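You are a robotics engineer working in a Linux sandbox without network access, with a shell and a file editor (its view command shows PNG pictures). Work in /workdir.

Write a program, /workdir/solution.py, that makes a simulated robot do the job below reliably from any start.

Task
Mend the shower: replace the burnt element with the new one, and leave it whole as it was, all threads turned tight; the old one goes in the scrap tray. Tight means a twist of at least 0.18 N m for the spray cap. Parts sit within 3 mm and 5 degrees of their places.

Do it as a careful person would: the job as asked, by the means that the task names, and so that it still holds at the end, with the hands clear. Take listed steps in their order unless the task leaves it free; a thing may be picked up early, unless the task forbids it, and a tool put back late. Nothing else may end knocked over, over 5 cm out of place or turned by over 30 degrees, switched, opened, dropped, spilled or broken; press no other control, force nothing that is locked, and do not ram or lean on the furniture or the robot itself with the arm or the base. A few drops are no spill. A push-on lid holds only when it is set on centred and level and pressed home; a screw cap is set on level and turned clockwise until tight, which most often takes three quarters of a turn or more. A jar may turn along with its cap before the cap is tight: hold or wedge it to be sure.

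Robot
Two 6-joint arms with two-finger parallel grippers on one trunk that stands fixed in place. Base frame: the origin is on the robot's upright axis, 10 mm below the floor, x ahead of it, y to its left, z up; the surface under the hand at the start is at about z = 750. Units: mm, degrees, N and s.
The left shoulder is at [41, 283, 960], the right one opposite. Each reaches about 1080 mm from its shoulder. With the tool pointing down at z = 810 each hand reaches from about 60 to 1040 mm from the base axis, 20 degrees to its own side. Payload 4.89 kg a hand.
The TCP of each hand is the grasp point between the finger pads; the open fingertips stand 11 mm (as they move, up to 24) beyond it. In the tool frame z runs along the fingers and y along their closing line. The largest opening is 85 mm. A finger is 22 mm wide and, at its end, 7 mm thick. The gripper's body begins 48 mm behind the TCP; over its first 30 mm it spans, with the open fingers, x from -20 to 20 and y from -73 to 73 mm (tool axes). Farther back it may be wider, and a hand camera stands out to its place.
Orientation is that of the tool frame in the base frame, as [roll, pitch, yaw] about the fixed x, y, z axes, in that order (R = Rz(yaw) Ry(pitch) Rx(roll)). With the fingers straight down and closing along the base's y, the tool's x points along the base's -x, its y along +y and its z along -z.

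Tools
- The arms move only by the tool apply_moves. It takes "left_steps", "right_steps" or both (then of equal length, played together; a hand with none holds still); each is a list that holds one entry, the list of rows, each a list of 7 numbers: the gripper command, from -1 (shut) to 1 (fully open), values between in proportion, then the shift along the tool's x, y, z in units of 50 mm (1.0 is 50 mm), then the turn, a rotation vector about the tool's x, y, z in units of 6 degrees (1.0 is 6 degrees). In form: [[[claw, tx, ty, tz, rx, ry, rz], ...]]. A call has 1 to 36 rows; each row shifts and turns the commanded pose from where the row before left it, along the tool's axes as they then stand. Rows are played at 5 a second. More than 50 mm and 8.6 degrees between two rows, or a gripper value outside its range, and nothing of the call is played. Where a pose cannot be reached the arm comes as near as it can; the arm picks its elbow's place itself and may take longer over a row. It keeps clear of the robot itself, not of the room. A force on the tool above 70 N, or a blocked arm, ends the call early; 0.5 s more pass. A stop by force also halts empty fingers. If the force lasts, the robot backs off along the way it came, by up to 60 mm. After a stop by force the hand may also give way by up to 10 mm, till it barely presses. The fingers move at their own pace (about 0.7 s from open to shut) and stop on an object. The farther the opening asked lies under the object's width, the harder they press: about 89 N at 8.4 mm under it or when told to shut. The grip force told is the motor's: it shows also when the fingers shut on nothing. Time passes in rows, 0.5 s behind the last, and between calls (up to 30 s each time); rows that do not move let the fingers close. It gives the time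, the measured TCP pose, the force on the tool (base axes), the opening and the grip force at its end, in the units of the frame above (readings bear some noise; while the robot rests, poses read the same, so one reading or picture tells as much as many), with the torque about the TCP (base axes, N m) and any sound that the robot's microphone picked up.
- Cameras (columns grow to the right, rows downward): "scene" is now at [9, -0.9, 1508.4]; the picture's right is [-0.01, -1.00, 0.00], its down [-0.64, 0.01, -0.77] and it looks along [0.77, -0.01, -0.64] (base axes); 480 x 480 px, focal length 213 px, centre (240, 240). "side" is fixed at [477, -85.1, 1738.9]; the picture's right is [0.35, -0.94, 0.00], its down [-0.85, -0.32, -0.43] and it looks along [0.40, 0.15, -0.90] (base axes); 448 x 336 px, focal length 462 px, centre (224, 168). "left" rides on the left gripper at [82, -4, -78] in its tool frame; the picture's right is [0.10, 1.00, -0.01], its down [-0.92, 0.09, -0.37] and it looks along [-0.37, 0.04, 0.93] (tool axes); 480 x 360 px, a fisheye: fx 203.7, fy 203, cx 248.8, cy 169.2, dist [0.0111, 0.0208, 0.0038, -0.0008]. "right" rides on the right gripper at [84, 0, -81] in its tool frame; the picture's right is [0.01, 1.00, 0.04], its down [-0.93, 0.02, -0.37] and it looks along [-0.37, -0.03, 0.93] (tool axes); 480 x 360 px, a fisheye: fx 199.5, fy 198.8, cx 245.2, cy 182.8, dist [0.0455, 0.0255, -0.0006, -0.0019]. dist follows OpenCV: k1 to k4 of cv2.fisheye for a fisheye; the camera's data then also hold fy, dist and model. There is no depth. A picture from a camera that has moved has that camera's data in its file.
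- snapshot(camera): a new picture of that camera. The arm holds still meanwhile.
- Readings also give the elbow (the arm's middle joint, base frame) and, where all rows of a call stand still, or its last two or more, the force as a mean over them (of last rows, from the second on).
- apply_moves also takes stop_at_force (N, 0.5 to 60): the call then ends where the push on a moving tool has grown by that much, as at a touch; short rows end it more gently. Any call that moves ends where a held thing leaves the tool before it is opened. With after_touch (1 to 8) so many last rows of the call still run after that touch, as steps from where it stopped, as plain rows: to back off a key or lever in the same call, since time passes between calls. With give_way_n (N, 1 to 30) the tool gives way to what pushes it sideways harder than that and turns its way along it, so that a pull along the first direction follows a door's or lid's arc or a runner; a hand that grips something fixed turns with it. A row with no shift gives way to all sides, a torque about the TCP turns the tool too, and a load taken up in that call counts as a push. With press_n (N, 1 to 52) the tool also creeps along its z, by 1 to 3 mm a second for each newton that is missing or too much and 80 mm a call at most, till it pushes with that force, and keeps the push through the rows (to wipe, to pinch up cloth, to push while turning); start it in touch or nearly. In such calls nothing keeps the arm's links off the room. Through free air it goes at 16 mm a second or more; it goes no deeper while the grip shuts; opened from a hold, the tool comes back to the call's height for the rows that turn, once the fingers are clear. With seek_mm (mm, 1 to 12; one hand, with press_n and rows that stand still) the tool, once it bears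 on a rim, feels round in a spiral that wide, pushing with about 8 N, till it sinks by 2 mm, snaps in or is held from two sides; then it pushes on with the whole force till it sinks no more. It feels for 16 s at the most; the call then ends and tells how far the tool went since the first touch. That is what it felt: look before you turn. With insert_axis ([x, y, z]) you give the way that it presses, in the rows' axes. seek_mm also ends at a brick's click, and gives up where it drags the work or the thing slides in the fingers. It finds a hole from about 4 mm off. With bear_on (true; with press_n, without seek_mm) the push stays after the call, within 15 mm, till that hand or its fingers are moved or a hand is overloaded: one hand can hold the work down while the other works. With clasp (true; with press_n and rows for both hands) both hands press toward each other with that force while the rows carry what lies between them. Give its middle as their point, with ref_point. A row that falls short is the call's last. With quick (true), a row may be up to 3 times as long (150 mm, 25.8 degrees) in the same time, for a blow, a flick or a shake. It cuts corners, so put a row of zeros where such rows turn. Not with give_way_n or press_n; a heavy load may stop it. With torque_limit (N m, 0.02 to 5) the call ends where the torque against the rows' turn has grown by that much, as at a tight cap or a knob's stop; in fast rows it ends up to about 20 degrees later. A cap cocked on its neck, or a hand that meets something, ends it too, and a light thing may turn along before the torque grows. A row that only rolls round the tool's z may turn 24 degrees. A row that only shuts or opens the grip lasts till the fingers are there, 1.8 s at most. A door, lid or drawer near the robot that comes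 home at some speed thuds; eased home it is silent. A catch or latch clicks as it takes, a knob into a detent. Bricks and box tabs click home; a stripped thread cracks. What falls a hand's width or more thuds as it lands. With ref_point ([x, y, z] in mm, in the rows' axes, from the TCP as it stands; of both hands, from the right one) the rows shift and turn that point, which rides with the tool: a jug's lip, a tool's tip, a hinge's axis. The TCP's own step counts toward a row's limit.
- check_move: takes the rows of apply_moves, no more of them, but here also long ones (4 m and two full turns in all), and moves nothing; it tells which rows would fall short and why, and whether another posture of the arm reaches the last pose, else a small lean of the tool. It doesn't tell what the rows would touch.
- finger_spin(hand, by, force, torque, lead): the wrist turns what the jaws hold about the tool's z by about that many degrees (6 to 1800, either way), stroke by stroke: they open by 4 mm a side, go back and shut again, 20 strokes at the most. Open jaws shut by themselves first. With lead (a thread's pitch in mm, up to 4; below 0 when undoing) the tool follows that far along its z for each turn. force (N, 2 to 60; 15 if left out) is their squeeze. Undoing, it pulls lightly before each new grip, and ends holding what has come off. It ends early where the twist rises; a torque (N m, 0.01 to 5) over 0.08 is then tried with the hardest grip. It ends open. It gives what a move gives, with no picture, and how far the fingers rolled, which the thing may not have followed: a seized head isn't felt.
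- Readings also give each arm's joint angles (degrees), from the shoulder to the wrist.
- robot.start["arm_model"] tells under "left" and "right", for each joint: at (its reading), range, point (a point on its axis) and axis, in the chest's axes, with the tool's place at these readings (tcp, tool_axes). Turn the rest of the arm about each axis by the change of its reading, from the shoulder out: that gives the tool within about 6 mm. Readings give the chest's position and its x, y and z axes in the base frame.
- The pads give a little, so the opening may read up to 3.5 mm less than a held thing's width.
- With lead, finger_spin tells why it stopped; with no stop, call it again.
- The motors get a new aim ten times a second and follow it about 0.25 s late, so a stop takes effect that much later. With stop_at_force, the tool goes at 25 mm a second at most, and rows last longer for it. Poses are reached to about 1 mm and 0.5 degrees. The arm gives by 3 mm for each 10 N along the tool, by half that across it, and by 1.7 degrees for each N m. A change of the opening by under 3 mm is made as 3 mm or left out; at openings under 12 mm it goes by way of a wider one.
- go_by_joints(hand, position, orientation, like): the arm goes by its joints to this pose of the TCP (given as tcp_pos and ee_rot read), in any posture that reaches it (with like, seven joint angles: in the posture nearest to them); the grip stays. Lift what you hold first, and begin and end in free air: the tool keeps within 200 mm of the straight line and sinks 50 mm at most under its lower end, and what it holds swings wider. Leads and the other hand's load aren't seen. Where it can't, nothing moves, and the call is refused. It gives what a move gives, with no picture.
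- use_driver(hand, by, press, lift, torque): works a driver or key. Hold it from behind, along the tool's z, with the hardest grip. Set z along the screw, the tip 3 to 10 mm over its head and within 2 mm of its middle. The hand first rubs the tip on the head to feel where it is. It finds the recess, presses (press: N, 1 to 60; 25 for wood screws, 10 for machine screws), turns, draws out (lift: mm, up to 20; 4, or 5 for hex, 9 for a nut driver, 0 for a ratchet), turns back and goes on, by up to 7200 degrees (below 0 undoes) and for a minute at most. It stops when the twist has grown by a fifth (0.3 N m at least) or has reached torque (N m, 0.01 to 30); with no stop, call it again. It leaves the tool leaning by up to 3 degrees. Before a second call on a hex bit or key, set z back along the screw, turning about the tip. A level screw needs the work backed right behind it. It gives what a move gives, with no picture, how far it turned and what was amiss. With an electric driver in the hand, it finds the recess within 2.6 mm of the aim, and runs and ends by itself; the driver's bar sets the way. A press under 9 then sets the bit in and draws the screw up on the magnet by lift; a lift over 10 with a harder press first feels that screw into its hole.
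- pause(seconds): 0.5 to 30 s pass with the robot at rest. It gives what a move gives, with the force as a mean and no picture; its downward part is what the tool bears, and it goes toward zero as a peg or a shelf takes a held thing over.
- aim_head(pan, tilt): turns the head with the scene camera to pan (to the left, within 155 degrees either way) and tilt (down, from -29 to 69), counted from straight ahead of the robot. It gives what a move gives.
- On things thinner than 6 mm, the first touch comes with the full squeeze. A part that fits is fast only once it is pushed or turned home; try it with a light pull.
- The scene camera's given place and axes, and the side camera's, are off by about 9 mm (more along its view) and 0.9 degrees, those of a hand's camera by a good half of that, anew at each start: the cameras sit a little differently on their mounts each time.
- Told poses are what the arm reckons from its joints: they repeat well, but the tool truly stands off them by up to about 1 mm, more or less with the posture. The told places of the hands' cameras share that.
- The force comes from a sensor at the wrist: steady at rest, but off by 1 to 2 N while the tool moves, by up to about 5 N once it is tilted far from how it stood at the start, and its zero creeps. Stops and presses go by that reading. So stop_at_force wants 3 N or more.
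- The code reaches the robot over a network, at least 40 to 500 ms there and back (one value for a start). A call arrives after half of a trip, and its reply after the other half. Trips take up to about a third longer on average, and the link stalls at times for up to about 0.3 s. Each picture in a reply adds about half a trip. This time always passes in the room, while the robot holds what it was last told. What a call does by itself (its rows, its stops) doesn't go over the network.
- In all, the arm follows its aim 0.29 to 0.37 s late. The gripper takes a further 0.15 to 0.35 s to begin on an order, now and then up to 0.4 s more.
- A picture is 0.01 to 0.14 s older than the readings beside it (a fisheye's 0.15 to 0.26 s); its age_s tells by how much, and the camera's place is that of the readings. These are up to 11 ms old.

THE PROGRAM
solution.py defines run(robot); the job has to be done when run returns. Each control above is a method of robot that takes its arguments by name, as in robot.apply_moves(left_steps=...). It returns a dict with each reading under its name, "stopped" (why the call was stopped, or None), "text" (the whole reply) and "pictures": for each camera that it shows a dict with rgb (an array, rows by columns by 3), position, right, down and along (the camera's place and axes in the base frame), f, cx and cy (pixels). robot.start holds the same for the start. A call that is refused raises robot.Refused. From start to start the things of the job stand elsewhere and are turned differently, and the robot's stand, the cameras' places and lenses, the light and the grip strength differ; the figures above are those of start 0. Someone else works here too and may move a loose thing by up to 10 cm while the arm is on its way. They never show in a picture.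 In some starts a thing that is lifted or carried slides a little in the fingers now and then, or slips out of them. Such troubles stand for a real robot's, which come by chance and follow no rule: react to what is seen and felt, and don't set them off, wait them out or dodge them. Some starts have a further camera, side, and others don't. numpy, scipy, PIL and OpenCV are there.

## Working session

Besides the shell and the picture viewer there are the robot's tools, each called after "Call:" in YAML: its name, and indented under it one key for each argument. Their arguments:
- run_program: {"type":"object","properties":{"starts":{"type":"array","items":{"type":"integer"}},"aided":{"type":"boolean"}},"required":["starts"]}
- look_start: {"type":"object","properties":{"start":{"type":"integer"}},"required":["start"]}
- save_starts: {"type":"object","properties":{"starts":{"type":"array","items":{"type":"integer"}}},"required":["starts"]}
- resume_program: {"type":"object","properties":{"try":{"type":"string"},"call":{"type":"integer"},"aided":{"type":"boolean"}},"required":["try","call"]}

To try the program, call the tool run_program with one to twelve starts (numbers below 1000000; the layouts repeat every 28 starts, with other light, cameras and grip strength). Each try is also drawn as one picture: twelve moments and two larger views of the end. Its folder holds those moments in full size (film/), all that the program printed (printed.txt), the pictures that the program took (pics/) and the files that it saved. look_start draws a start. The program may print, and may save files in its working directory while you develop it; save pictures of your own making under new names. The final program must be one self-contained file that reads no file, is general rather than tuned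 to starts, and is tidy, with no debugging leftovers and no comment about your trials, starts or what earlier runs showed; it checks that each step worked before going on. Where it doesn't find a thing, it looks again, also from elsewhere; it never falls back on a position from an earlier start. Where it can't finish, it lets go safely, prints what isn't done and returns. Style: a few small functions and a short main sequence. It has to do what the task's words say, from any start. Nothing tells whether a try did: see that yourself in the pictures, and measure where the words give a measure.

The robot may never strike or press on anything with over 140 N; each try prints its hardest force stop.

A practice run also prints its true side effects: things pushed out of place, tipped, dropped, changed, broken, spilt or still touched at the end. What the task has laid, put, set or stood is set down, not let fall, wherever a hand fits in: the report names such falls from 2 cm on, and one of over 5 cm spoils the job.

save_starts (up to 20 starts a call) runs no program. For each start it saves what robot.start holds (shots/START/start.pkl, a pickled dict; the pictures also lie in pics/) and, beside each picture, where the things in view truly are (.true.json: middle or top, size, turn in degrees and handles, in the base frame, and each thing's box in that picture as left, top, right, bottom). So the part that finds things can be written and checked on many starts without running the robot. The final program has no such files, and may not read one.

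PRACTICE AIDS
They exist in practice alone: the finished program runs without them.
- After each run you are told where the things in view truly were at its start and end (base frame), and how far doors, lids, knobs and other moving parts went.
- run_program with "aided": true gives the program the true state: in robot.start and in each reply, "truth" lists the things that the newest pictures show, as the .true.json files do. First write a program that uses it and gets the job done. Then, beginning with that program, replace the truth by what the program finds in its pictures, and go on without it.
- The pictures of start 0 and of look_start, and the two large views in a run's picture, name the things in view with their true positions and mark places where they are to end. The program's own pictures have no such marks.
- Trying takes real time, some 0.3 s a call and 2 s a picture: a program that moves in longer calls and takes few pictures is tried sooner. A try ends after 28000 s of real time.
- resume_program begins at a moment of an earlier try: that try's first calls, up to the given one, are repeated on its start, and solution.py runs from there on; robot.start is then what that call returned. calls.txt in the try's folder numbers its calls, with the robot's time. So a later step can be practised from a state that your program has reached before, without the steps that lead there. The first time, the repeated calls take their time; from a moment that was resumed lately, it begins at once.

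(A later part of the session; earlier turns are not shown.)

```bash
cd /workdir && cat src/e_hand.py && tools/build.sh final && tail -12 solution.py
```

```text
# ---------------------------------------------------------------- the arms

OPEN = 85.
SQUEEZE = 5.  # how far under a part's width the jaws are told to close
# Balls (x, y, z, radius) that cover the gripper's body and its camera.
HAND_BALLS = [(0, 45, -60, 30), (0, -45, -60, 30), (0, 0, -90, 42), (0, 0, -135, 48), (0, 0, -185, 48),
              (-35, 0, -80, 25), (84, 0, -85, 30), (45, 0, -110, 30)]


def cramp(room):
    """The cost of having little free space."""
    return np.maximum(30 - room, 0) ** 2 / 100


def in_jaws(hold, part):
    """A hold as the closed jaws make it: the part midway between them, and square to them."""
    endwise = abs(axis(hold)[1]) > .7
    along = unit(axis(hold) * (Y if endwise else X + Z))
    across = -Z if endwise else np.cross(Y, along)
    return frame(origin(hold @ part.to_middle) * (X + Z), across, along) @ inv(part.to_middle)


class Hand:
    """An arm with its gripper and camera; load is the part that it holds, hold that part's pose in the tool."""

    def __init__(self, bench, name, side, mount):
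        self.bench, self.name, self.side, self.mount = bench, name, side, mount
        self.white, self.opening, self.load, self.hold = np.ones(3, np.float32), OPEN, None, None
        self.dead_ends = []
        self.read(bench.robot.start)

    @property
    def other(self):
        return self.bench.hands[self.side > 0]

    def read(self, reply):
        place, angles, self.torque, self.width, self.grip = (
            reply[f'{self.name}_{key}'] for key in ('tcp_pos', 'ee_rot', 'torque', 'gripper_width', 'grasp_force'))
        self.pose = pose(place, Rotation.from_euler('xyz', angles, degrees=True).as_matrix())

    def play(self, poses=(), rest=2, **options):
        """Moves through the poses, then rests for some rows; tells why it stopped early, if it did."""
        claw, path = self.opening / 42.5 - 1, [self.pose, *poses]
        rows = [[claw, *origin(inv(a) @ b) / 50, *turn_between(a, b) / 6] for a, b in zip(path, path[1:])]
        rows = np.array(rows + [[claw, 0, 0, 0, 0, 0, 0]] * rest)
        for some in np.array_split(rows, (len(rows) + 35) // 36):
            reply = self.bench.robot.apply_moves(**{f'{self.name}_steps': [some.tolist()]}, **options)
            self.bench.read(reply)
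            if reply['stopped']:
                return reply['stopped']

    def follow(self, poses):
        """Moves through free air and settles on the last pose."""
        goal, stopped = poses[-1], self.play(poses)
        short = norm(origin(self.pose - goal))
        if not stopped and short < 45 and (short > .4 or norm(turn_between(self.pose, goal)) > .3):
            stopped = self.play(between(self.pose, goal))
        if stopped or short >= 45:
            self.dead_ends.append(goal)
            raise Trouble(f'the {self.name} arm was {stopped or "unable to go on"}')

    def move(self, goal):
        self.follow(self.route(self.pose, goal))

    def feel(self, goal, force=4., step=4.):
        """Creeps toward a pose; tells whether it met something on the way."""
        return bool(self.play(between(self.pose, goal, step=step), rest=1, stop_at_force=force))

    def lower(self, goal, beyond):
        """Creeps down to a pose and a little beyond; tells whether the load came to bear."""
        self.feel(pose(6 * Z) @ goal)
        return self.feel(pose(-beyond * Z) @ goal, step=1.2)

    def draw_back(self, by=50):
        self.move(self.pose @ pose(-by * Z))

    def jaws(self, opening):
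        self.opening = min(opening, OPEN)
        self.play(rest=3)

    def grasp(self, part):
        span = part.span(self.pose)
        self.jaws(span - SQUEEZE)
        if self.grip < 5 or abs(self.width - span) > 6:
            part.astray = True
            self.let_go(part)
            raise Trouble(f'the fingers did not get hold of the {part.name}')
        self.load, self.hold = part, in_jaws(inv(self.pose) @ part.pose, part)

    def take(self, part, grip):
        """Feels its way to a pose with open fingers, narrower if they meet something, and shuts them on the part."""
        if self.feel(grip, 5):
            self.draw_back(4)
            self.jaws(part.span(grip) + 5)
            self.feel(grip, 5)
        short = norm(origin(self.pose - grip))
        if short > 7.5:
            part.hemmed_in = not part.hemmed_in
            self.draw_back()
            raise Trouble(f'the fingers did not get around the {part.name}')
        self.move(grip if short < 1.5 else self.pose @ pose(-2 * Z))
        self.grasp(part)
        part.hemmed_in = False

    def release(self, part):
        self.load = None
        self.jaws(part.span(self.pose) + 16)

    def let_go(self, part):
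        self.release(part)
        self.draw_back()

    @property
    def by_top(self):
        return axis(self.hold)[2] > .7

    @property
    def offers_top(self):
        """Whether the load's top stands out between the fingers, free for the other hand."""
        return abs(axis(self.hold)[0]) > .7 and axis(self.hold)[2] < .2

    def look(self):
        return View(self.bench.robot.snapshot(camera=self.name)['pictures'][self.name], self.mount, self.white)

    def balls(self, poses, whole=True):
        """Centres and radii of balls that cover the arm; if whole, its fingers and load too."""
        own = list(HAND_BALLS)
        if whole:
            own += [(0, s * (self.opening / 2 + y), z, 18) for s in (1, -1) for y, z in ((4, 8), (15, -25))]
            if self.load:
                own.append((*origin(self.hold @ self.load.to_middle), np.hypot(self.load.radius, self.load.length / 2)))
        own, links = np.array(own, float), arm_posture(self.side, poses)[1]
        forearm = np.linspace(links[:, 0], links[:, 1], 7, axis=1)
        centres = origin(poses)[:, None] + np.einsum('nij,bj->nbi', poses[:, :3, :3], own[:, :3])
        return np.concatenate([centres, forearm, links[:, 2:]], axis=1), np.r_[own[:, 3], [58] * 9]

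    def room(self, poses, whole=True):
        """The free space around the arm at each pose; it dwindles fast where the pose is out of reach."""
        centres, radii = self.balls(poses, whole)
        free = self.bench.relief.distance(centres)
        for part in self.bench.loose_parts():
            gap = norm(centres - part.middle, axis=-1) - np.hypot(part.radius, part.length / 2)
            at_work = ~np.bool_(whole) & (norm(origin(poses) - part.middle, axis=-1, keepdims=True) < 60)
            free = np.where(at_work, free, np.minimum(free, gap))
        if whole:
            theirs, sizes = self.other.balls(self.other.pose[None])
            free = np.minimum(free, np.min(norm(centres[:, :, None] - theirs[0], axis=-1) - sizes, axis=-1))
        slack = arm_posture(self.side, poses)[0]
        return np.minimum(np.min(free - radii, axis=1), 25 + 5 * slack)

    def room_to_enter(self, poses, back, whole=False):
        """The least free space at each pose and some way back along its z; far below zero if either is out of reach."""
        return np.min([self.room(each, whole) - 200 * (arm_posture(self.side, each)[0] < 0)
                       for each in (poses, poses @ pose(-back * Z))], axis=0)

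    def easiest(self, options, back=0., whole=False):
        """Of (cost, pose) options the best pose that has room and is unlike those that were not reached; else None."""
        costs, poses = map(np.array, zip(*options))
        room = self.room_to_enter(poses, back, whole)
        for end in self.dead_ends:
            costs = costs + 10 * np.exp(-norm((poses - end) * [40, 40, 80, 1], axis=(1, 2)) / 150)
        best = np.argmin(np.where(room > -self.bench.leeway, costs + cramp(room), np.inf))
        return poses[best] if room[best] > -self.bench.leeway else None

    def outward(self, point):
        return heading(point - shoulder(self.side))

    def raised(self, T, z, spare):
        """A pose lifted to a height, and leant outward until the arm has some reach to spare."""
        lift = max(z - T[2, 3], 0)
        tries = np.array([leant(pose(lift * Z) @ T, lean, self.outward(origin(T))) for lean in range(0, 60, 4)])
        return tries[np.argmax(np.minimum(arm_posture(self.side, tries)[0], spare + lift / 10))]

    def route(self, *stations):
        """Straight legs through the stations, with the wrist rolling the way that its range allows."""
        legs = []
        for a, b in zip(stations, stations[1:]):
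            roll = arm_posture(self.side, np.array([a, *between(a, b)]))[2]
            legs.append(between(a, b, roll[-1] - np.unwrap(roll, period=360)[-1], 30))
        return np.concatenate(legs)

    def travel(self, goal, alone=True):
        """Goes to a pose by the lowest arch that is clear; if it works alone, the other arm makes way first."""
        if alone:
            self.other.rest()
        lowest = self.bench.table + (170 if norm(origin(goal - self.pose)[:2]) > 120 else 50)
        routes = [self.route(self.pose, self.raised(self.pose, z, spare), self.raised(goal, z, spare), goal)
                  for spare in (6, 30, 60) for z in np.arange(lowest, self.bench.table + TALLEST + 150, 30)]
        route = min(routes, key=lambda r: np.sum(np.maximum(25 - self.room(r), 0) ** 2) + 10 * len(r))
        if self.room(route).min() < min(0, *self.room(np.array([self.pose, goal]))) - 15 - self.bench.leeway:
            self.dead_ends.append(goal)
            raise NoRoom(f'the {self.name} arm has no clear way')
        self.follow(route)

    def rest(self):
        aside = down([460, 470 * self.side, ROUGH_TABLE + TALLEST + 90])
        if norm(origin(aside - self.pose)) > 5:
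            self.travel(aside, alone=False)

    def look_at(self, point):
        """A picture from as nearly above a point as there is room for."""
        self.other.rest()
        options = [(far / 40 + lean / 8 + norm(turn_between(self.pose, down(point, yaw))) / 90,
                    leant(down(point, yaw), lean, self.outward(point)) @ pose([-70, 0, -far]))
                   for far in (120, 170, 230, 300) for lean in (0, 15, 30, 45) for yaw in range(0, 360, 30)]
        goal = self.easiest(options, whole=True)
        if goal is None:
            raise NoRoom(f'the {self.name} camera cannot get over the place')
        self.travel(goal)
        return self.look()


class Bench:
    """The robot and all that it has found out about the work."""

    def __init__(self, robot):
        self.robot, self.mounts, self.parts, self.leeway, self.heard = robot, np.zeros((2, 6)), [], 0, ''
        self.standpoints = itertools.cycle([(0, 0, 0), (-40, 25, 20), (-70, -15, 40)])
        self.hands = Hand(self, 'left', 1, self.mounts[0]), Hand(self, 'right', -1, self.mounts[1])

    @property
    def plugged(self):
        """Whether an element is fast in the socket, which snaps as it takes and pops as it lets go."""
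        return self.heard.rfind('snap') > self.heard.rfind('pop')

    def seat(self, part):
        return self.socket @ pose(-part.rise * Z)

    def in_shower(self, part):
        return norm((part.middle - origin(self.socket))[:2]) < 25

    def in_tray(self, part):
        return off_tray(*placed(inv(self.tray), part.middle)[:2]) < 0

    def nearer(self, point):
        return self.hands[int(point[1] < 0)]

    def holder(self, part):
        return next((hand for hand in self.hands if hand.load is part), None)

    def loose_parts(self):
        return [part for part in self.parts if not self.holder(part)]

    def read(self, reply):
        self.heard += ''.join(line for line in reply['text'].splitlines() if 'heard' in line)
        for hand in self.hands:
            hand.read(reply)
        for hand in self.hands:
            part = hand.load
            if part:
                part.pose = hand.pose @ hand.hold
                if hand.grip < 4 or hand.width < part.span(hand.pose) - 8:
                    hand.load, part.astray = None, True
                    part.pose = part.lying(at_height(part.middle, self.table + part.radius), 0)
                    raise Trouble(f'the {part.name} slipped out of the fingers')
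1595 solution.py
            print(f'Trying to {step.__doc__}: {trouble}.')
            if isinstance(trouble, Lost):
                break
            bench.leeway = min(bench.leeway + 6 * isinstance(trouble, NoRoom), 41)
    return False


def run(robot):
    bench = Bench(robot)
    left_over = list(itertools.dropwhile(lambda step: attempt(step, bench), STEPS))
    attempt(stand_clear, bench)
    print('Not done: ' + ', '.join(step.__doc__ for step in left_over) if left_over else 'The shower is mended.')
```

```bash
cd /workdir && cat src/a_geom.py src/c_table.py; cat tools/debug_tail.py; cat tools/sm.sh
```

```text
"""Mend the electric shower: open it, swap the heating element, close it again.

Lengths are in mm, angles in degrees, poses are 4 x 4 matrices in the base frame.
A part's pose sits in the middle of its top, with z running down its axis to its foot.
"""
import contextlib
import functools
import itertools

import cv2
import numpy as np
from numpy.linalg import inv, norm
from scipy import ndimage
from scipy.optimize import least_squares, minimize
from scipy.spatial.transform import Rotation

X, Y, Z = np.eye(3)


class Trouble(Exception):
    """A step did not work."""


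class NoRoom(Trouble):
    """An arm cannot get where it is needed without coming too near to something."""


class Lost(Trouble):
    """A part is nowhere to be seen."""


# ---------------------------------------------------------------- geometry

def unit(v):
    v = np.asarray(v, float)
    return v / np.maximum(norm(v, axis=-1, keepdims=True), 1e-9)


def heading(v):
    return np.degrees(np.arctan2(v[1], v[0]))


def level(degrees):
    return np.array([np.cos(np.radians(degrees)), np.sin(np.radians(degrees)), 0.])


def wrap(angle, period=360.):
    return (angle + period / 2) % period - period / 2


def at_height(p, z):
    return np.array([p[0], p[1], z], float)


def pose(p, axes=np.eye(3)):
    T = np.eye(4)
    T[:3, :3], T[:3, 3] = axes, p
    return T


def origin(T):
    return T[..., :3, 3]


def axis(T):
    return T[..., :3, 2]


def turn(vector):
    """The pose of a turn about a vector, by its length."""
    return pose(0., cv2.Rodrigues(np.radians(vector))[0])


def turn_between(a, b):
    """The vector, in the axes of pose a, of the turn that leads to pose b."""
    return Rotation.from_matrix(a[:3, :3].T @ b[:3, :3]).as_rotvec(degrees=True)


def leant(T, lean, toward):
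    """A pose tipped about its origin, so that what pointed down leans toward a heading."""
    return pose(origin(T)) @ turn(lean * level(toward - 90)) @ pose(-origin(T)) @ T


def frame(p, x, z):
    """The pose at p with the given z, and an x as near as can be to the given one."""
    y = unit(np.cross(z, x))
    return pose(p, np.column_stack([np.cross(y, unit(z)), y, unit(z)]))


def down(p, yaw=0.):
    """The pose at p whose z points down; at yaw 0 a hand's camera is on the robot's side."""
    return frame(p, -level(yaw), -Z)


def between(a, b, roll=0., step=40., swing=8.):
    """The poses that lead from a (left out) to b, tipping their z the shortest way, with a further roll about it."""
    aim = axis(inv(a) @ b)
    tip = unit(np.cross(Z, aim)) * np.degrees(np.arctan2(norm(aim[:2]), aim[2]))
    spin = (roll + turn_between(a @ turn(tip), b)[2]) * Z
    n = int(max(norm(origin(b - a)) / step, norm(tip + spin) / swing)) + 1
    return np.array([pose(t * origin(b - a)) @ a @ turn(t * tip) @ turn(t * spin) for t in np.arange(1, n + 1) / n])


def best_of(finds):
    """Of some tuples that begin with how well they match, the best."""
    return max(finds, key=lambda find: find[0])


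def climb(score, steps, rounds=2):
    """The offsets, of about the size of the steps, at which a score is highest, and that score."""
    free = np.diag(np.asarray(steps, float))[np.nonzero(steps)]
    x = np.zeros(len(free))
    for size in .4 ** np.arange(rounds):
        corners = x + size * np.vstack([0 * x, np.eye(len(x))])
        x = minimize(lambda x: -score(x @ free), x, method='Nelder-Mead',
                     options=dict(initial_simplex=corners, xatol=.03, fatol=np.inf)).x
    return x @ free, score(x @ free)


def nudged(T, offsets):
    """A pose shifted along and turned about its own axes."""
    return T @ pose(offsets[:3]) @ turn(offsets[3:6])


def shoulder(side):
    return np.array([60., 420. * side, 960.])


def arm_posture(side, poses):
    """Elbow-up postures for tool poses (side: 1 left, -1 right).

    Gives the slack (negative out of reach or beyond a joint's range), the corners of
    the links from the elbow to the wrist, and the angle of the last joint."""
    base, tx, tz = shoulder(side), poses[:, :3, 0], axis(poses)
    wrist3 = origin(poses) - 242 * tz
    d = wrist3 - base
    far = np.maximum(norm(d[:, :2], axis=1), 135)
    pan = np.arctan2(d[:, 1], d[:, 0]) + side * np.arcsin(134 / far)
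    u = np.column_stack([np.cos(pan), np.sin(pan), 0 * pan])
    v = np.cross(Z, u)
    a = unit(np.cross(tz, v))
    wrist2 = wrist3 - 100 * a
    out, up = np.sum((wrist2 - base) * u, 1), wrist2[:, 2] - base[2]
    span = np.hypot(out, up)
    bend = np.arccos(np.clip((span ** 2 - 425 ** 2 - 392.2 ** 2) / (2 * 425 * 392.2), -1, 1))
    lift = np.arctan2(out, up) - np.arctan2(392.2 * np.sin(bend), 425 + 392.2 * np.cos(bend))
    elbow = base + 425 * (np.sin(lift)[:, None] * u + np.cos(lift)[:, None] * Z)
    pitch = np.degrees(lift + bend + np.arctan2(a[:, 2], np.sum(a * u, 1)))
    sway = np.degrees(np.arcsin(np.clip(np.sum(tz * v, 1), -1, 1)))
    roll = np.degrees(np.arctan2(-np.sum(np.cross(a, tx) * tz, 1), -np.sum(a * tx, 1)))
    slack = np.min([816.5 - span, far - 260, 3 * (150 - np.degrees(bend)), 3 * (150 - abs(pitch - 103)),
                    3 * (70 - abs(sway)), 3 * (171 - abs(roll))], axis=0)
    return slack, np.stack([elbow, wrist2 + 134 * side * v, wrist2, wrist3], axis=1), roll


# ---------------------------------------------------------------- the table and what stands on it

ROUGH_TABLE = 745.  # where the search for the table's height begins
TALLEST = 290.  # how high things on the table are taken to be at the most


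def grain(view, grid, within):
    """The fine texture that a view shows on a plane, inside a mask."""
    ok = (view.sample(within, grid) > .99) & (norm(grid - view.place, axis=-1) < 900)
    shade = view.sample(np.log(blur(view.grey, .8) + 10), grid) * ok
    fine, coarse = (blur(shade, s) / (blur(ok, s) + 1e-6) for s in (1, 3))
    return np.tanh((fine - coarse) / .015) * ok


def on_table(view, image):
    """The usual value of an image over the middle of the table."""
    middle = patch(np.array([750, 0, ROUGH_TABLE]), 240, 8, X, 2 * Y)
    return np.median(view.sample(image, middle)[view.sample(view.lit, middle) > .99], axis=0)


def plain_regions(view):
    """Numbers the regions of a picture that have the table's tint and no sharp edge in them."""
    shade = np.log(np.float32(view.rgb) + 10)
    fine = blur(shade, 1.1) - blur(shade, 3)
    slope = norm([cv2.Sobel(fine, -1, 1, 0), cv2.Sobel(fine, -1, 0, 1)], axis=0).max(2) / 8
    tint = (blur(shade, 1.5) - on_table(view, shade)).std(2)
    faint = max(.007, 2.8 * on_table(view, slope))
    edge = ndimage.binary_propagation(slope > 2 * faint, np.ones((3, 3)), slope > faint)
    plain = np.uint8(~edge & (tint < .09) & view.lit & (view.grey < 250))
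    return cv2.dilate(np.uint16(ndimage.label(cv2.erode(plain, disc(4)))[0]), disc(4))


def table_height(views, guess=ROUGH_TABLE):
    """The height of the plane on which the textures of all views fall together."""
    plain = [plain_regions(view) > 0 for view in views]

    def agreement(z):
        grid = patch(np.array([750, 0, z]), 450, 5)
        grains = np.array([grain(view, grid, mask) for view, mask in zip(views, plain)])
        return np.sum(grains.sum(0) ** 2) / np.sum(grains ** 2)

    for step in (8, 2, .5):
        guess = max(guess + step * np.arange(-5, 6), key=agreement)
    return guess


def largest(mask):
    blobs = ndimage.label(mask)[0]
    return mask & (blobs == np.bincount(blobs.ravel(), mask.ravel()).argmax())


def hull(mask):
    return cv2.fillConvexPoly(np.zeros(mask.shape, np.uint8), cv2.convexHull(cv2.findNonZero(np.uint8(mask))), 1) > 0


def bare_table(views, grid):
    """For each view, where on the table's plane it sees the bare top: plain, and grained as in the others."""
    regions = [plain_regions(view) for view in views]
    grains = [grain(view, grid, r > 0) for view, r in zip(views, regions)]
    for view, region, own in zip(views, regions, grains):
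        rest, number = sum(grains) - own, np.int32(np.rint(view.sample(region, grid)) * (own != 0))
        terms = own * rest, own ** 2, rest ** 2, own != 0
        both, a, b, size = (np.bincount(number.ravel(), t.ravel())[number] + 1e-9 for t in terms)
        whole = both / np.sqrt(a * b) > .42 + 3 / np.sqrt(size)
        both, a, b, size = (blur(t, 4) + 1e-9 for t in terms)
        yield ndimage.binary_opening(whole & (both / np.sqrt(a * b) > .3), disc(3))


def spot_oblong(views, centre, reach, hue, outline, within):
    """Searches a level plane for a shape of a hue: how well it matches, its middle and its long direction."""
    grid, flat, votes, seen, found = patch(centre, reach, 4), patch(0 * Z, 160, 4), 0, .01, []
    for view in views:
        tone, depth, _ = cv2.split(cv2.cvtColor(view.sample(view.rgb / view.white, grid), cv2.COLOR_RGB2HSV))
        lit = view.sample(view.lit, grid)
        votes, seen = votes + lit * (depth > .3) * (abs(wrap(tone - hue)) < 14), seen + lit
    image = np.float32(np.clip(2.5 * votes / seen - .5, 0, 1) * within(grid))
    for degrees in range(0, 360, 5):
        out = outline(flat @ level(degrees), flat @ level(degrees + 90))
        inside, around = out < 0, abs(out - 20) < 10
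        match = cv2.filter2D(image, -1, inside / inside.sum() - around / around.sum())
        found.append((match.max(), grid.reshape(-1, 3)[match.argmax()], level(degrees)))
    return best_of(found)


def off_tray(along, across):
    return np.maximum(abs(along) - 75, abs(across) - 54)


def off_board(along, across):
    """How far points lie off the bare wood of the board that carries the shower."""
    return np.max([abs(along) - 112, abs(across) - 68, 48 - np.hypot(along - 36, across)], axis=0)


def glass_rims(views, table):
    """The middles of thin level rings over the table: all that shows of a clear beaker."""
    shades, flat = [np.log(view.grey + 10) for view in views], patch(0 * Z, 48, 2)
    lines = [np.dstack([np.tanh(abs(blur(shade, .8) - blur(shade, 1.6)) / .015) * view.lit, view.lit])
             for view, shade in zip(views, shades)]
    off = abs(norm(flat, axis=-1) - 33)
    arcs = [(arc & (off < 2), arc & (abs(off - 9) < 3)) for arc in (unit(flat) @ way > .7 for way in (X, Y, -X, -Y))]
    for height in range(81, 100, 3):
        grid = patch(np.array([800, 0, table + height]), 760, 2)[140:-140]
        strength, weight = cv2.split(sum(view.sample(line, grid) / norm(grid - view.place, axis=-1, keepdims=True) ** 2
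                                         for view, line in zip(views, lines)))
        image = strength / (weight + 3e-6)
        match = [cv2.filter2D(image, -1, on / on.sum() - beside / beside.sum()) for on, beside in arcs]
        yield from grid[np.min(match, axis=0) > .13]


def before_leaflet(points, layers):
    """Which cells lie in the free air over the leaflet's leaning front, found as a plane among the points."""
    points = points[(abs(points[:, 2] - layers[0, 0, 0, 2] - 160) < 130) & (points[:, 0] < 1400)]
    trio = points[np.random.default_rng(0).integers(len(points), size=(3, 500))]
    normals = unit(np.cross(trio[1] - trio[0], trio[2] - trio[0]))
    near = (abs(points @ normals.T - np.sum(normals * trio[0], 1)) < 5) & (abs(abs(normals[:, 2]) - .35) < .2)
    on = points[near[:, near.sum(0).argmax()]]
    normal = np.linalg.svd(on - on.mean(0), full_matrices=False)[2][2]
    ahead, along = (layers - on.mean(0)) @ normal * np.sign(normal[2]), unit(np.cross(normal, Z))
    first, last = np.percentile(on @ along, [1, 99]) + [-40, 40]
    return (ahead > 8) & (ahead[0] < 30) & (layers @ along > first) & (layers @ along < last)


def on_sight_lines(points, eyes, layers):
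    """Which cells lie on the lines along which some points were seen."""
    along = np.linspace(points + 20 * unit(eyes - points), eyes, 150).reshape(-1, 3)
    index = np.roll(along - layers[0, 0, 0], 1, axis=1) / 10 + .5
    return np.histogramdd(index, [np.arange(n + 1) for n in layers.shape[:3]])[0] > 0


def behind(view, image, grid, layers):
    """What an image on the table's grid holds behind the points of the layers, as seen from a view."""
    eye, corner = view.place, grid[0, 0]
    feet = eye + (layers - eye) * (corner[2] - eye[2]) / (layers[..., 2:] - eye[2])
    return np.array([cv2.remap(np.float32(image), where, None, cv2.INTER_LINEAR)
                     for where in np.float32((feet - corner)[..., 1::-1] / 4)])


class Relief:
    """A height map of the table: whatever the pictures do not see the bare top through is solid."""

    def __init__(self, views, points, eyes, table):
        grid = patch(np.array([800, 0, table]), 800, 4)[75:-75]
        self.cells = patch(np.array([800, 0, table]), 800, 10)[30:-30]
        layers = np.array([self.cells + h * Z for h in np.arange(0, TALLEST, 10)])
        bares = list(bare_table(views, grid))
        top = hull(largest(ndimage.binary_opening(sum(bares) > 1, disc(3))))
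        shown = [top * view.sample(view.lit & (view.grey < 250), grid) for view in views]
        counts = sum(behind(view, np.dstack(masks), grid, layers) for view, *masks in zip(views, bares, shown))
        through, seen = counts[..., 0], counts[..., 1]
        solid = through < np.clip(.27 * seen, .9, np.where(layers[..., 2] < table + 100, 3.5, 1.9))
        solid &= ~before_leaflet(points, layers)
        solid[5:] &= ~on_sight_lines(points, eyes, layers[5:])
        self.inland = cv2.resize(4 * ndimage.distance_transform_edt(top), self.cells.shape[1::-1])
        self.plainness = through[0] / (seen[0] + 1)
        self.height = np.zeros(self.inland.shape)
        layer = foot = ndimage.binary_dilation(ndimage.binary_opening(solid[0] & (self.inland > 30)))
        for k in range(len(solid)):
            layer = solid[k] & foot & ndimage.binary_dilation(layer)
            self.height[layer] = 10 * k + 10
        self.glass = np.zeros(self.inland.shape)
        for rim in glass_rims(views, table):
            self.glass[(norm((self.cells - rim)[..., :2], axis=-1) < 38) & (self.inland > 0)] = 100

    def settle(self, middle, along, half, height):
        """Puts a known height in the place of the estimate, over an oblong."""
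        flat = self.cells - middle
        self.height[(abs(flat @ along) < half[0]) & (abs(flat @ np.cross(Z, along)) < half[1])] = height
        self.height = np.maximum(self.height, self.glass)
        above = np.arange(0, 450, 10) > ndimage.grey_opening(self.height, 2)[..., None]
        self.air = 10 * ndimage.distance_transform_edt(above)

    def distance(self, points):
        index = np.moveaxis(points - self.cells[0, 0], -1, 0) / 10
        return ndimage.map_coordinates(self.air, index, order=1, mode='nearest')

    def within(self, points):
        return self.at(self.inland, points) > 10

    def open_ground(self, points):
        """Where a loose part may lie: on the table, and not inside what stands there."""
        return self.within(points) & (self.at(ndimage.grey_erosion(self.height, 5), points) < 60)

    def at(self, image, points):
        """What an image on the map's cells holds under the points."""
        return ndimage.map_coordinates(image, np.moveaxis(points - self.cells[0, 0], -1, 0)[:2] / 10, order=1)


# ======== development wrapper (not part of the final program)
import pickle, traceback, sys, time
np.set_printoptions(suppress=True, precision=1, linewidth=200)
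_LOG = []
def _log(*a): _LOG.append(' '.join(str(x) for x in a))
def _T(T): return 'None' if T is None else '%s ax%s' % (np.round(origin(T), 1), np.round(np.degrees(np.arcsin(np.clip(axis(T), -1, 1))), 1))
def _where():
    f = sys._getframe(2); o = []
    while f:
        n = f.f_code.co_name
        if f.f_globals is globals() and n[0] not in '_<' and n not in ('play', 'run', 'follow', 'look', 'attempt'): o.append(n)
        f = f.f_back
    return '/'.join(o[::-1])
class _Rec:
    def __init__(s, robot): s.r = robot; s.start = robot.start; s.Refused = robot.Refused; s.calls = []; s.last = {}
    def __getattr__(s, name):
        def _call(**k):
            try: r = getattr(s.r, name)(**k)
            except s.Refused as e:
                s.calls.append((name, k, str(e))); _log('REFUSED', e); raise
            s.calls.append((name, k, r)); n = len(s.calls)
            if name == 'snapshot':
                t = r.get('truth') or []
                t = t.get('things', []) if isinstance(t, dict) else t
                _log(n, _where(), 'SNAP', k['camera'], '; '.join('%s %s y%s t%s' % (x['name'][:9], [int(c) for c in x['centre']], int(x['yaw']), x['tilt']) for x in t if any(w in x['name'] for w in ('element', 'cap', 'cup'))))
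            else:
                h = 'left' if 'left_steps' in k or k.get('hand') == 'left' else 'right'
                extra = [l for l in r['text'].split('\n') if not l.startswith(('left_', 'right_', 'chest', 'head ', 'time_s', 'left joints', 'right joints', 'hardest', 'stops so', 'stopped in'))]
                _log(n, 't%.0f' % r['time_s'], _where(), h[0].upper(), len(k.get(h + '_steps', [[]])[0]), {a: b for a, b in k.items() if 'steps' not in a} or '', np.array(r[h + '_tcp_pos']), np.array(r[h + '_ee_rot']),
                     'F', np.array(r[h + '_contact_force']), 'Tz', r[h + '_torque'][2], 'w', r[h + '_gripper_width'], 'g', r[h + '_grasp_force'], ('STOP ' + r['stopped'][11:150]) if r['stopped'] else '', extra or '')
            if name != 'snapshot': s.watch(n, r)
            return r
        return _call
    def watch(s, n, r):
        t = r.get('truth') or []
        for x in (t.get('things', []) if isinstance(t, dict) else t):
            if 'centre' not in x: continue
            c = np.array(x['centre'], float); now = ('base', c, x['tilt'])
            for h in ('left', 'right'):
                T = pose(r[h + '_tcp_pos'], Rotation.from_euler('xyz', r[h + '_ee_rot'], degrees=True).as_matrix())
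                ld = _B and _B[0].hands[h == 'right'].load
                if ld and ld.name == x['name']: now = (h, origin(inv(T) @ pose(c)), x['tilt'])
            was = s.last.get(x['name'])
            if was and was[0] == now[0] and norm(was[1] - now[1]) > (3.6 if now[0] != 'base' else 4):
                _log('   !!', 'MOVED' if now[0] == 'base' else 'SLID', x['name'], now[0], was[1], was[2], '->', now[1], now[2], 'at', n, _where())
            s.last[x['name']] = now
_B = []
_binit = Bench.__init__
def _b2(s, r): _binit(s, r); _B[:] = [s]
Bench.__init__ = _b2
def _spy(owner, name, show):
    f = owner[name] if isinstance(owner, dict) else owner.__dict__[name]
    def _g(*a, **k):
        r = f(*a, **k); _log('   >', name, show(r, *a)); return r
    if isinstance(owner, dict): owner[name] = _g
    else: setattr(owner, name, _g)
for _c in (Part, Cap):
    for _n in ('fit', 'find'):
        if _n in _c.__dict__: _spy(_c, _n, lambda r, s, v, T, *a: '%s %.2f mid %s' % (s.name, r[0], _T(r[1] @ s.to_middle)) + (' d %s %s' % (np.round(origin(inv(T @ s.to_middle) @ r[1] @ s.to_middle), 1), np.round(turn_between(T, r[1]), 1)) if np.ndim(T) == 2 else ''))
_spy(globals(), 'inspect', lambda r, h: _T(h.hold))
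_spy(globals(), 'measure_element', lambda r, h: '%s roll %s' % (_T(h.hold), r))
_spy(globals(), 'height_in_shower', lambda r, b, p: '%s %s' % (p.name, r))
_spy(globals(), 'fit_socket', lambda r, v, T, s: '%.3f %s hd %.0f guess %s' % (r[0], _T(r[1]), heading(r[1][:3, 0]), _T(T)))
_spy(globals(), 'meeting_place', lambda r, b: '%s yaw %.0f' % (origin(r), heading(r[:3, 0])))
for _n in ('free_yaws', 'table_height'): _spy(globals(), _n, lambda r, *a: r)
_spy(globals(), 'fit_holes', lambda r, v, *a: '%s size %.3f' % (_T(r[0]), r[1]))
_init = Trouble.__init__
def _tinit(s, *a): _init(s, *a); _log('TROUBLE', _where(), *a)
Trouble.__init__ = _tinit
_run = run
def run(robot):
    rec = _Rec(robot); t0 = time.time()
    try: _run(rec)
    except Exception:
        _log(traceback.format_exc()); print(traceback.format_exc()[-400:])
    if not getattr(robot, 'replay', False) is True:
        open('log.txt', 'w').write('\n'.join(_LOG) + '\n')
        pickle.dump((rec.start, rec.calls), open('calls.pkl', 'wb'))
    print('calls', len(rec.calls), 'real %.0f s cpu %.0f s' % (time.time() - t0, time.process_time()))
#!/bin/bash
# per-run summary: sounds after the old element is out, final torque, troubles
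cd /workdir; for f in runs/$1*/log.txt; do echo -n "$(echo $f | sed -E 's/.*start([0-9]+).*/\1/'): $(grep -E '^[0-9]+ t[0-9]+ (fit_|tighten|stand).*heard.*(snap|pop)' $f | sed -E "s/^[^{]*(\{'[a-z_]+': ([0-9]+))?.*heard: ([a-z, ]+).*/\3@\2/" | tr '\n' ',') seek$(grep -c seek_mm $f) Tz$(grep 'tighten_cap/twist' $f | tail -1 | sed -E 's/.*Tz ([-0-9.]+).*/\1/'); "; done; echo
grep -E '!!|TROUBLE|Error' runs/$1*/log.txt | sed -E 's/runs.[0-9]+_start//; s/.log.txt//; s/ +/ /g; s/\[ /[/g' | uniq -c | sed -E 's/^ +1 //' | grep -v SLID | cut -c1-170
```

Call:
run_program:
  starts: [126,127,128,129,130,131,132,133,134,135,136,137]

```text
start 126: the program ran to its end; ended at 731 s after 295 calls; force stops 1, the hardest at 78 N; side effects: none; picture: runs/038_start126/film.png
truly, at the start (base frame, mm): new element middle [879.0, -140.0, 743.0], turned -93.0 degrees; spray cap middle [906.0, 130.0, 828.0], turned -82.0 degrees; scrap top [869.0, 420.0, 735.0], turned -81.0 degrees; spray bottle middle [626.0, 387.0, 866.0], turned -116.0 degrees; cotton pad pack middle [727.0, 238.0, 823.0], turned 153.0 degrees
truly, at the end (base frame, mm): new element middle [906.0, 130.0, 817.0], turned -83.0 degrees; spray cap middle [906.0, 130.0, 828.0], turned 5.0 degrees; burnt element middle [867.0, 425.0, 747.0], turned -10.0 degrees; scrap top [869.0, 420.0, 735.0], turned -81.0 degrees; spray bottle middle [626.0, 387.0, 866.0], turned -116.0 degrees
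The shower is mended.

start 127: the program ran to its end; ended at 871 s after 333 calls; force stops 0; side effects: none; picture: runs/038_start127/film.png
truly, at the start (base frame, mm): new element middle [759.0, -322.0, 757.0], turned -125.0 degrees; spray cap middle [830.0, -20.0, 842.0], turned -7.0 degrees; scrap top [869.0, 273.0, 749.0], turned -104.0 degrees
truly, at the end (base frame, mm): heating cup middle [831.0, -20.0, 838.0], turned -100.0 degrees; new element middle [830.0, -20.0, 831.0], turned 86.0 degrees; spray cap middle [830.0, -20.0, 842.0], turned 85.0 degrees; burnt element middle [858.0, 268.0, 761.0], turned 111.0 degrees; scrap top [869.0, 273.0, 749.0], turned -104.0 degrees
The shower is mended.

start 128: the program ran to its end; ended at 868 s after 304 calls; force stops 0; side effects: none; picture: runs/038_start128/film.png
truly, at the start (base frame, mm): new element middle [799.0, 0.0, 758.0], turned -95.0 degrees; spray cap middle [856.0, 224.0, 855.0], turned 27.0 degrees; scrap top [801.0, 475.0, 749.0], turned -89.0 degrees; spray bottle middle [594.0, 504.0, 880.0], turned -42.0 degrees; hand soap bottle middle [615.0, 314.0, 873.0], turned -74.0 degrees; glued pipe middle [712.0, 204.0, 800.0], turned 15.0 degrees; scrap tray middle [801.0, 475.0, 760.0], turned -89.0 degrees
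truly, at the end (base frame, mm): new element middle [856.0, 224.0, 842.0], turned -77.0 degrees; spray cap middle [856.0, 224.0, 854.0], turned 122.0 degrees; burnt element middle [800.0, 471.0, 762.0], turned -11.0 degrees; scrap top [801.0, 475.0, 749.0], turned -89.0 degrees; spray bottle middle [594.0, 504.0, 880.0], turned -42.0 degrees; hand soap bottle middle [615.0, 314.0, 873.0], turned -74.0 degrees
The shower is mended.

start 129: the program ran to its end; ended at 851 s after 327 calls; force stops 0; side effects: none; picture: runs/038_start129/film.png
truly, at the start (base frame, mm): new element middle [853.0, -500.0, 755.0], turned 113.0 degrees; spray cap middle [824.0, -269.0, 853.0], turned -29.0 degrees; scrap top [861.0, 8.0, 746.0], turned -88.0 degrees; citric acid beaker middle [669.0, -311.0, 787.0], turned 46.0 degrees; wooden block middle [721.0, -483.0, 752.0], turned -124.0 degrees; scrap tray middle [861.0, 8.0, 758.0], turned -88.0 degrees
truly, at the end (base frame, mm): new element middle [824.0, -269.0, 840.0], turned 77.0 degrees; spray cap middle [824.0, -269.0, 852.0], turned -41.0 degrees; burnt element middle [857.0, 17.0, 759.0], turned 88.0 degrees; scrap top [861.0, 8.0, 746.0], turned -88.0 degrees; citric acid beaker middle [669.0, -311.0, 787.0], turned 46.0 degrees
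The shower is mended.

start 130: the program ran to its end; ended at 711 s after 308 calls; force stops 0; side effects: none; picture: runs/038_start130/film.png
truly, at the start (base frame, mm): new element middle [756.0, 56.0, 755.0], turned 163.0 degrees; spray cap middle [830.0, 129.0, 843.0], turned 83.0 degrees; scrap top [748.0, 408.0, 747.0], turned -75.0 degrees; scrap tray middle [748.0, 408.0, 757.0], turned -75.0 degrees
truly, at the end (base frame, mm): new element middle [830.0, 129.0, 831.0], turned 104.0 degrees; spray cap middle [830.0, 129.0, 842.0], turned 82.0 degrees; burnt element middle [757.0, 411.0, 759.0], turned -85.0 degrees; scrap top [748.0, 408.0, 747.0], turned -75.0 degrees
The shower is mended.

start 131: the program ran to its end; ended at 721 s after 296 calls; force stops 0; side effects: none; picture: runs/038_start131/film.png
truly, at the start (base frame, mm): new element middle [743.0, -281.0, 746.0], turned -88.0 degrees; spray cap middle [841.0, -122.0, 832.0], turned 56.0 degrees; scrap top [870.0, 168.0, 738.0], turned -84.0 degrees; glued pipe middle [633.0, 175.0, 789.0], turned -43.0 degrees; scrap tray middle [870.0, 168.0, 750.0], turned -84.0 degrees; wooden block middle [840.0, -378.0, 757.0], turned -88.0 degrees
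truly, at the end (base frame, mm): new element middle [841.0, -122.0, 820.0], turned -96.0 degrees; spray cap middle [841.0, -122.0, 831.0], turned -18.0 degrees; burnt element middle [867.0, 162.0, 750.0], turned 132.0 degrees; scrap top [870.0, 168.0, 738.0], turned -84.0 degrees
The shower is mended.

start 132: the program ran to its end; ended at 1020 s after 445 calls; force stops 0; side effects: none; picture: runs/038_start132/film.png
truly, at the start (base frame, mm): new element middle [958.0, -313.0, 761.0], turned -63.0 degrees; spray cap middle [883.0, -93.0, 856.0], turned 18.0 degrees; scrap top [893.0, 170.0, 752.0], turned -106.0 degrees; dish soap bottle middle [713.0, -208.0, 845.0], turned -119.0 degrees; hair cream tub middle [673.0, 222.0, 823.0], turned -53.0 degrees; cotton pad pack middle [725.0, -58.0, 840.0], turned 84.0 degrees; wooden block middle [889.0, -364.0, 758.0], turned -99.0 degrees
truly, at the end (base frame, mm): heating cup middle [883.0, -93.0, 851.0], turned -145.0 degrees; new element middle [883.0, -93.0, 843.0], turned -97.0 degrees; spray cap middle [883.0, -93.0, 855.0], turned 1.0 degrees; burnt element middle [893.0, 172.0, 765.0], turned -89.0 degrees; scrap top [893.0, 170.0, 752.0], turned -106.0 degrees
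Trying to lift the heating cup off: the heating cup slipped out of the fingers.
The shower is mended.

start 133: the program ran to its end; ended at 984 s after 392 calls; force stops 0; side effects: es block was pushed out of place; picture: runs/038_start133/film.png
truly, at the start (base frame, mm): new element middle [881.0, -394.0, 744.0], turned 31.0 degrees; spray cap middle [885.0, -190.0, 831.0], turned -99.0 degrees; scrap top [936.0, 72.0, 736.0], turned -114.0 degrees; wooden block middle [859.0, -464.0, 741.0], turned -124.0 degrees
truly, at the end (base frame, mm): new element middle [885.0, -190.0, 820.0], turned 84.0 degrees; spray cap middle [885.0, -190.0, 831.0], turned -33.0 degrees; burnt element middle [934.0, 72.0, 748.0], turned 70.0 degrees; scrap top [936.0, 72.0, 736.0], turned -114.0 degrees
Trying to plug the new element in: the new element is no longer where it was.
Trying to plug the new element in: the new element slipped out of the fingers.
Trying to plug the new element in: the fingers did not get around the new element.
The shower is mended.

start 134: the program ran to its end; ended at 702 s after 305 calls; force stops 0; side effects: none; picture: runs/038_start134/film.png
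truly, at the start (base frame, mm): new element middle [734.0, -204.0, 757.0], turned 162.0 degrees; spray cap middle [832.0, -25.0, 853.0], turned -91.0 degrees; scrap top [850.0, 220.0, 747.0], turned -78.0 degrees
truly, at the end (base frame, mm): new element middle [832.0, -25.0, 841.0], turned 90.0 degrees; spray cap middle [832.0, -25.0, 853.0], turned 4.0 degrees; burnt element middle [853.0, 216.0, 761.0], turned 91.0 degrees; scrap top [850.0, 220.0, 747.0], turned -78.0 degrees; citric acid beaker middle [748.0, 455.0, 789.0], turned 91.0 degrees
The shower is mended.

start 135: the program ran to its end; ended at 865 s after 316 calls; force stops 0; side effects: none; picture: runs/038_start135/film.png
truly, at the start (base frame, mm): new element middle [779.0, -391.0, 760.0], turned -56.0 degrees; spray cap middle [844.0, -55.0, 860.0], turned 92.0 degrees; scrap top [858.0, 224.0, 751.0], turned -102.0 degrees; cotton pad pack middle [659.0, 261.0, 840.0], turned -33.0 degrees; hand torch middle [675.0, -108.0, 831.0], turned -130.0 degrees; citric acid beaker middle [692.0, 29.0, 792.0], turned -67.0 degrees
truly, at the end (base frame, mm): heating cup middle [843.0, -56.0, 855.0], turned -95.0 degrees; new element middle [844.0, -55.0, 846.0], turned 85.0 degrees; spray cap middle [844.0, -55.0, 859.0], turned 116.0 degrees; burnt element middle [839.0, 229.0, 765.0], turned 158.0 degrees; scrap top [858.0, 224.0, 751.0], turned -102.0 degrees; cotton pad pack middle [659.0, 261.0, 840.0], turned -33.0 degrees
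The shower is mended.

start 136: the program ran to its end; ended at 1026 s after 425 calls; force stops 0; side effects: es cup on the floor; picture: runs/038_start136/film.png
truly, at the start (base frame, mm): new element middle [787.0, -444.0, 762.0], turned -165.0 degrees; spray cap middle [885.0, -262.0, 858.0], turned -103.0 degrees; scrap top [937.0, 15.0, 752.0], turned -115.0 degrees; hand soap bottle middle [635.0, -343.0, 876.0], turned -86.0 degrees; cotton pad pack middle [722.0, -204.0, 841.0], turned 135.0 degrees
truly, at the end (base frame, mm): new element middle [787.0, -444.0, 762.0], turned -165.0 degrees; spray cap middle [630.0, -591.0, 781.0], turned 15.0 degrees; burnt element middle [885.0, -262.0, 846.0], turned -103.0 degrees; scrap top [937.0, 15.0, 752.0], turned -115.0 degrees; hand soap bottle middle [635.0, -343.0, 876.0], turned -86.0 degrees
Trying to lift the heating cup off: the heating cup slipped out of the fingers.
Trying to lift the heating cup off: the heating cup was not found.
Not done: lift the heating cup off, pull the burnt element out and lay it in the scrap tray, find the socket's holes, plug the new element in, put the heating cup back, screw the spray cap on, turn the spray cap tight

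start 137: the program ran to its end; ended at 772 s after 330 calls; force stops 0; side effects: none; picture: runs/038_start137/film.png
truly, at the start (base frame, mm): new element middle [764.0, -352.0, 743.0], turned -95.0 degrees; spray cap middle [838.0, -166.0, 839.0], turned -96.0 degrees; scrap top [852.0, 94.0, 734.0], turned -87.0 degrees; wooden block middle [866.0, -377.0, 756.0], turned -44.0 degrees
truly, at the end (base frame, mm): new element middle [838.0, -166.0, 826.0], turned -98.0 degrees; spray cap middle [838.0, -166.0, 839.0], turned 93.0 degrees; burnt element middle [847.0, 87.0, 747.0], turned 92.0 degrees; scrap top [852.0, 94.0, 734.0], turned -87.0 degrees
Trying to plug the new element in: the new element slipped out of the fingers.
The shower is mended.
```

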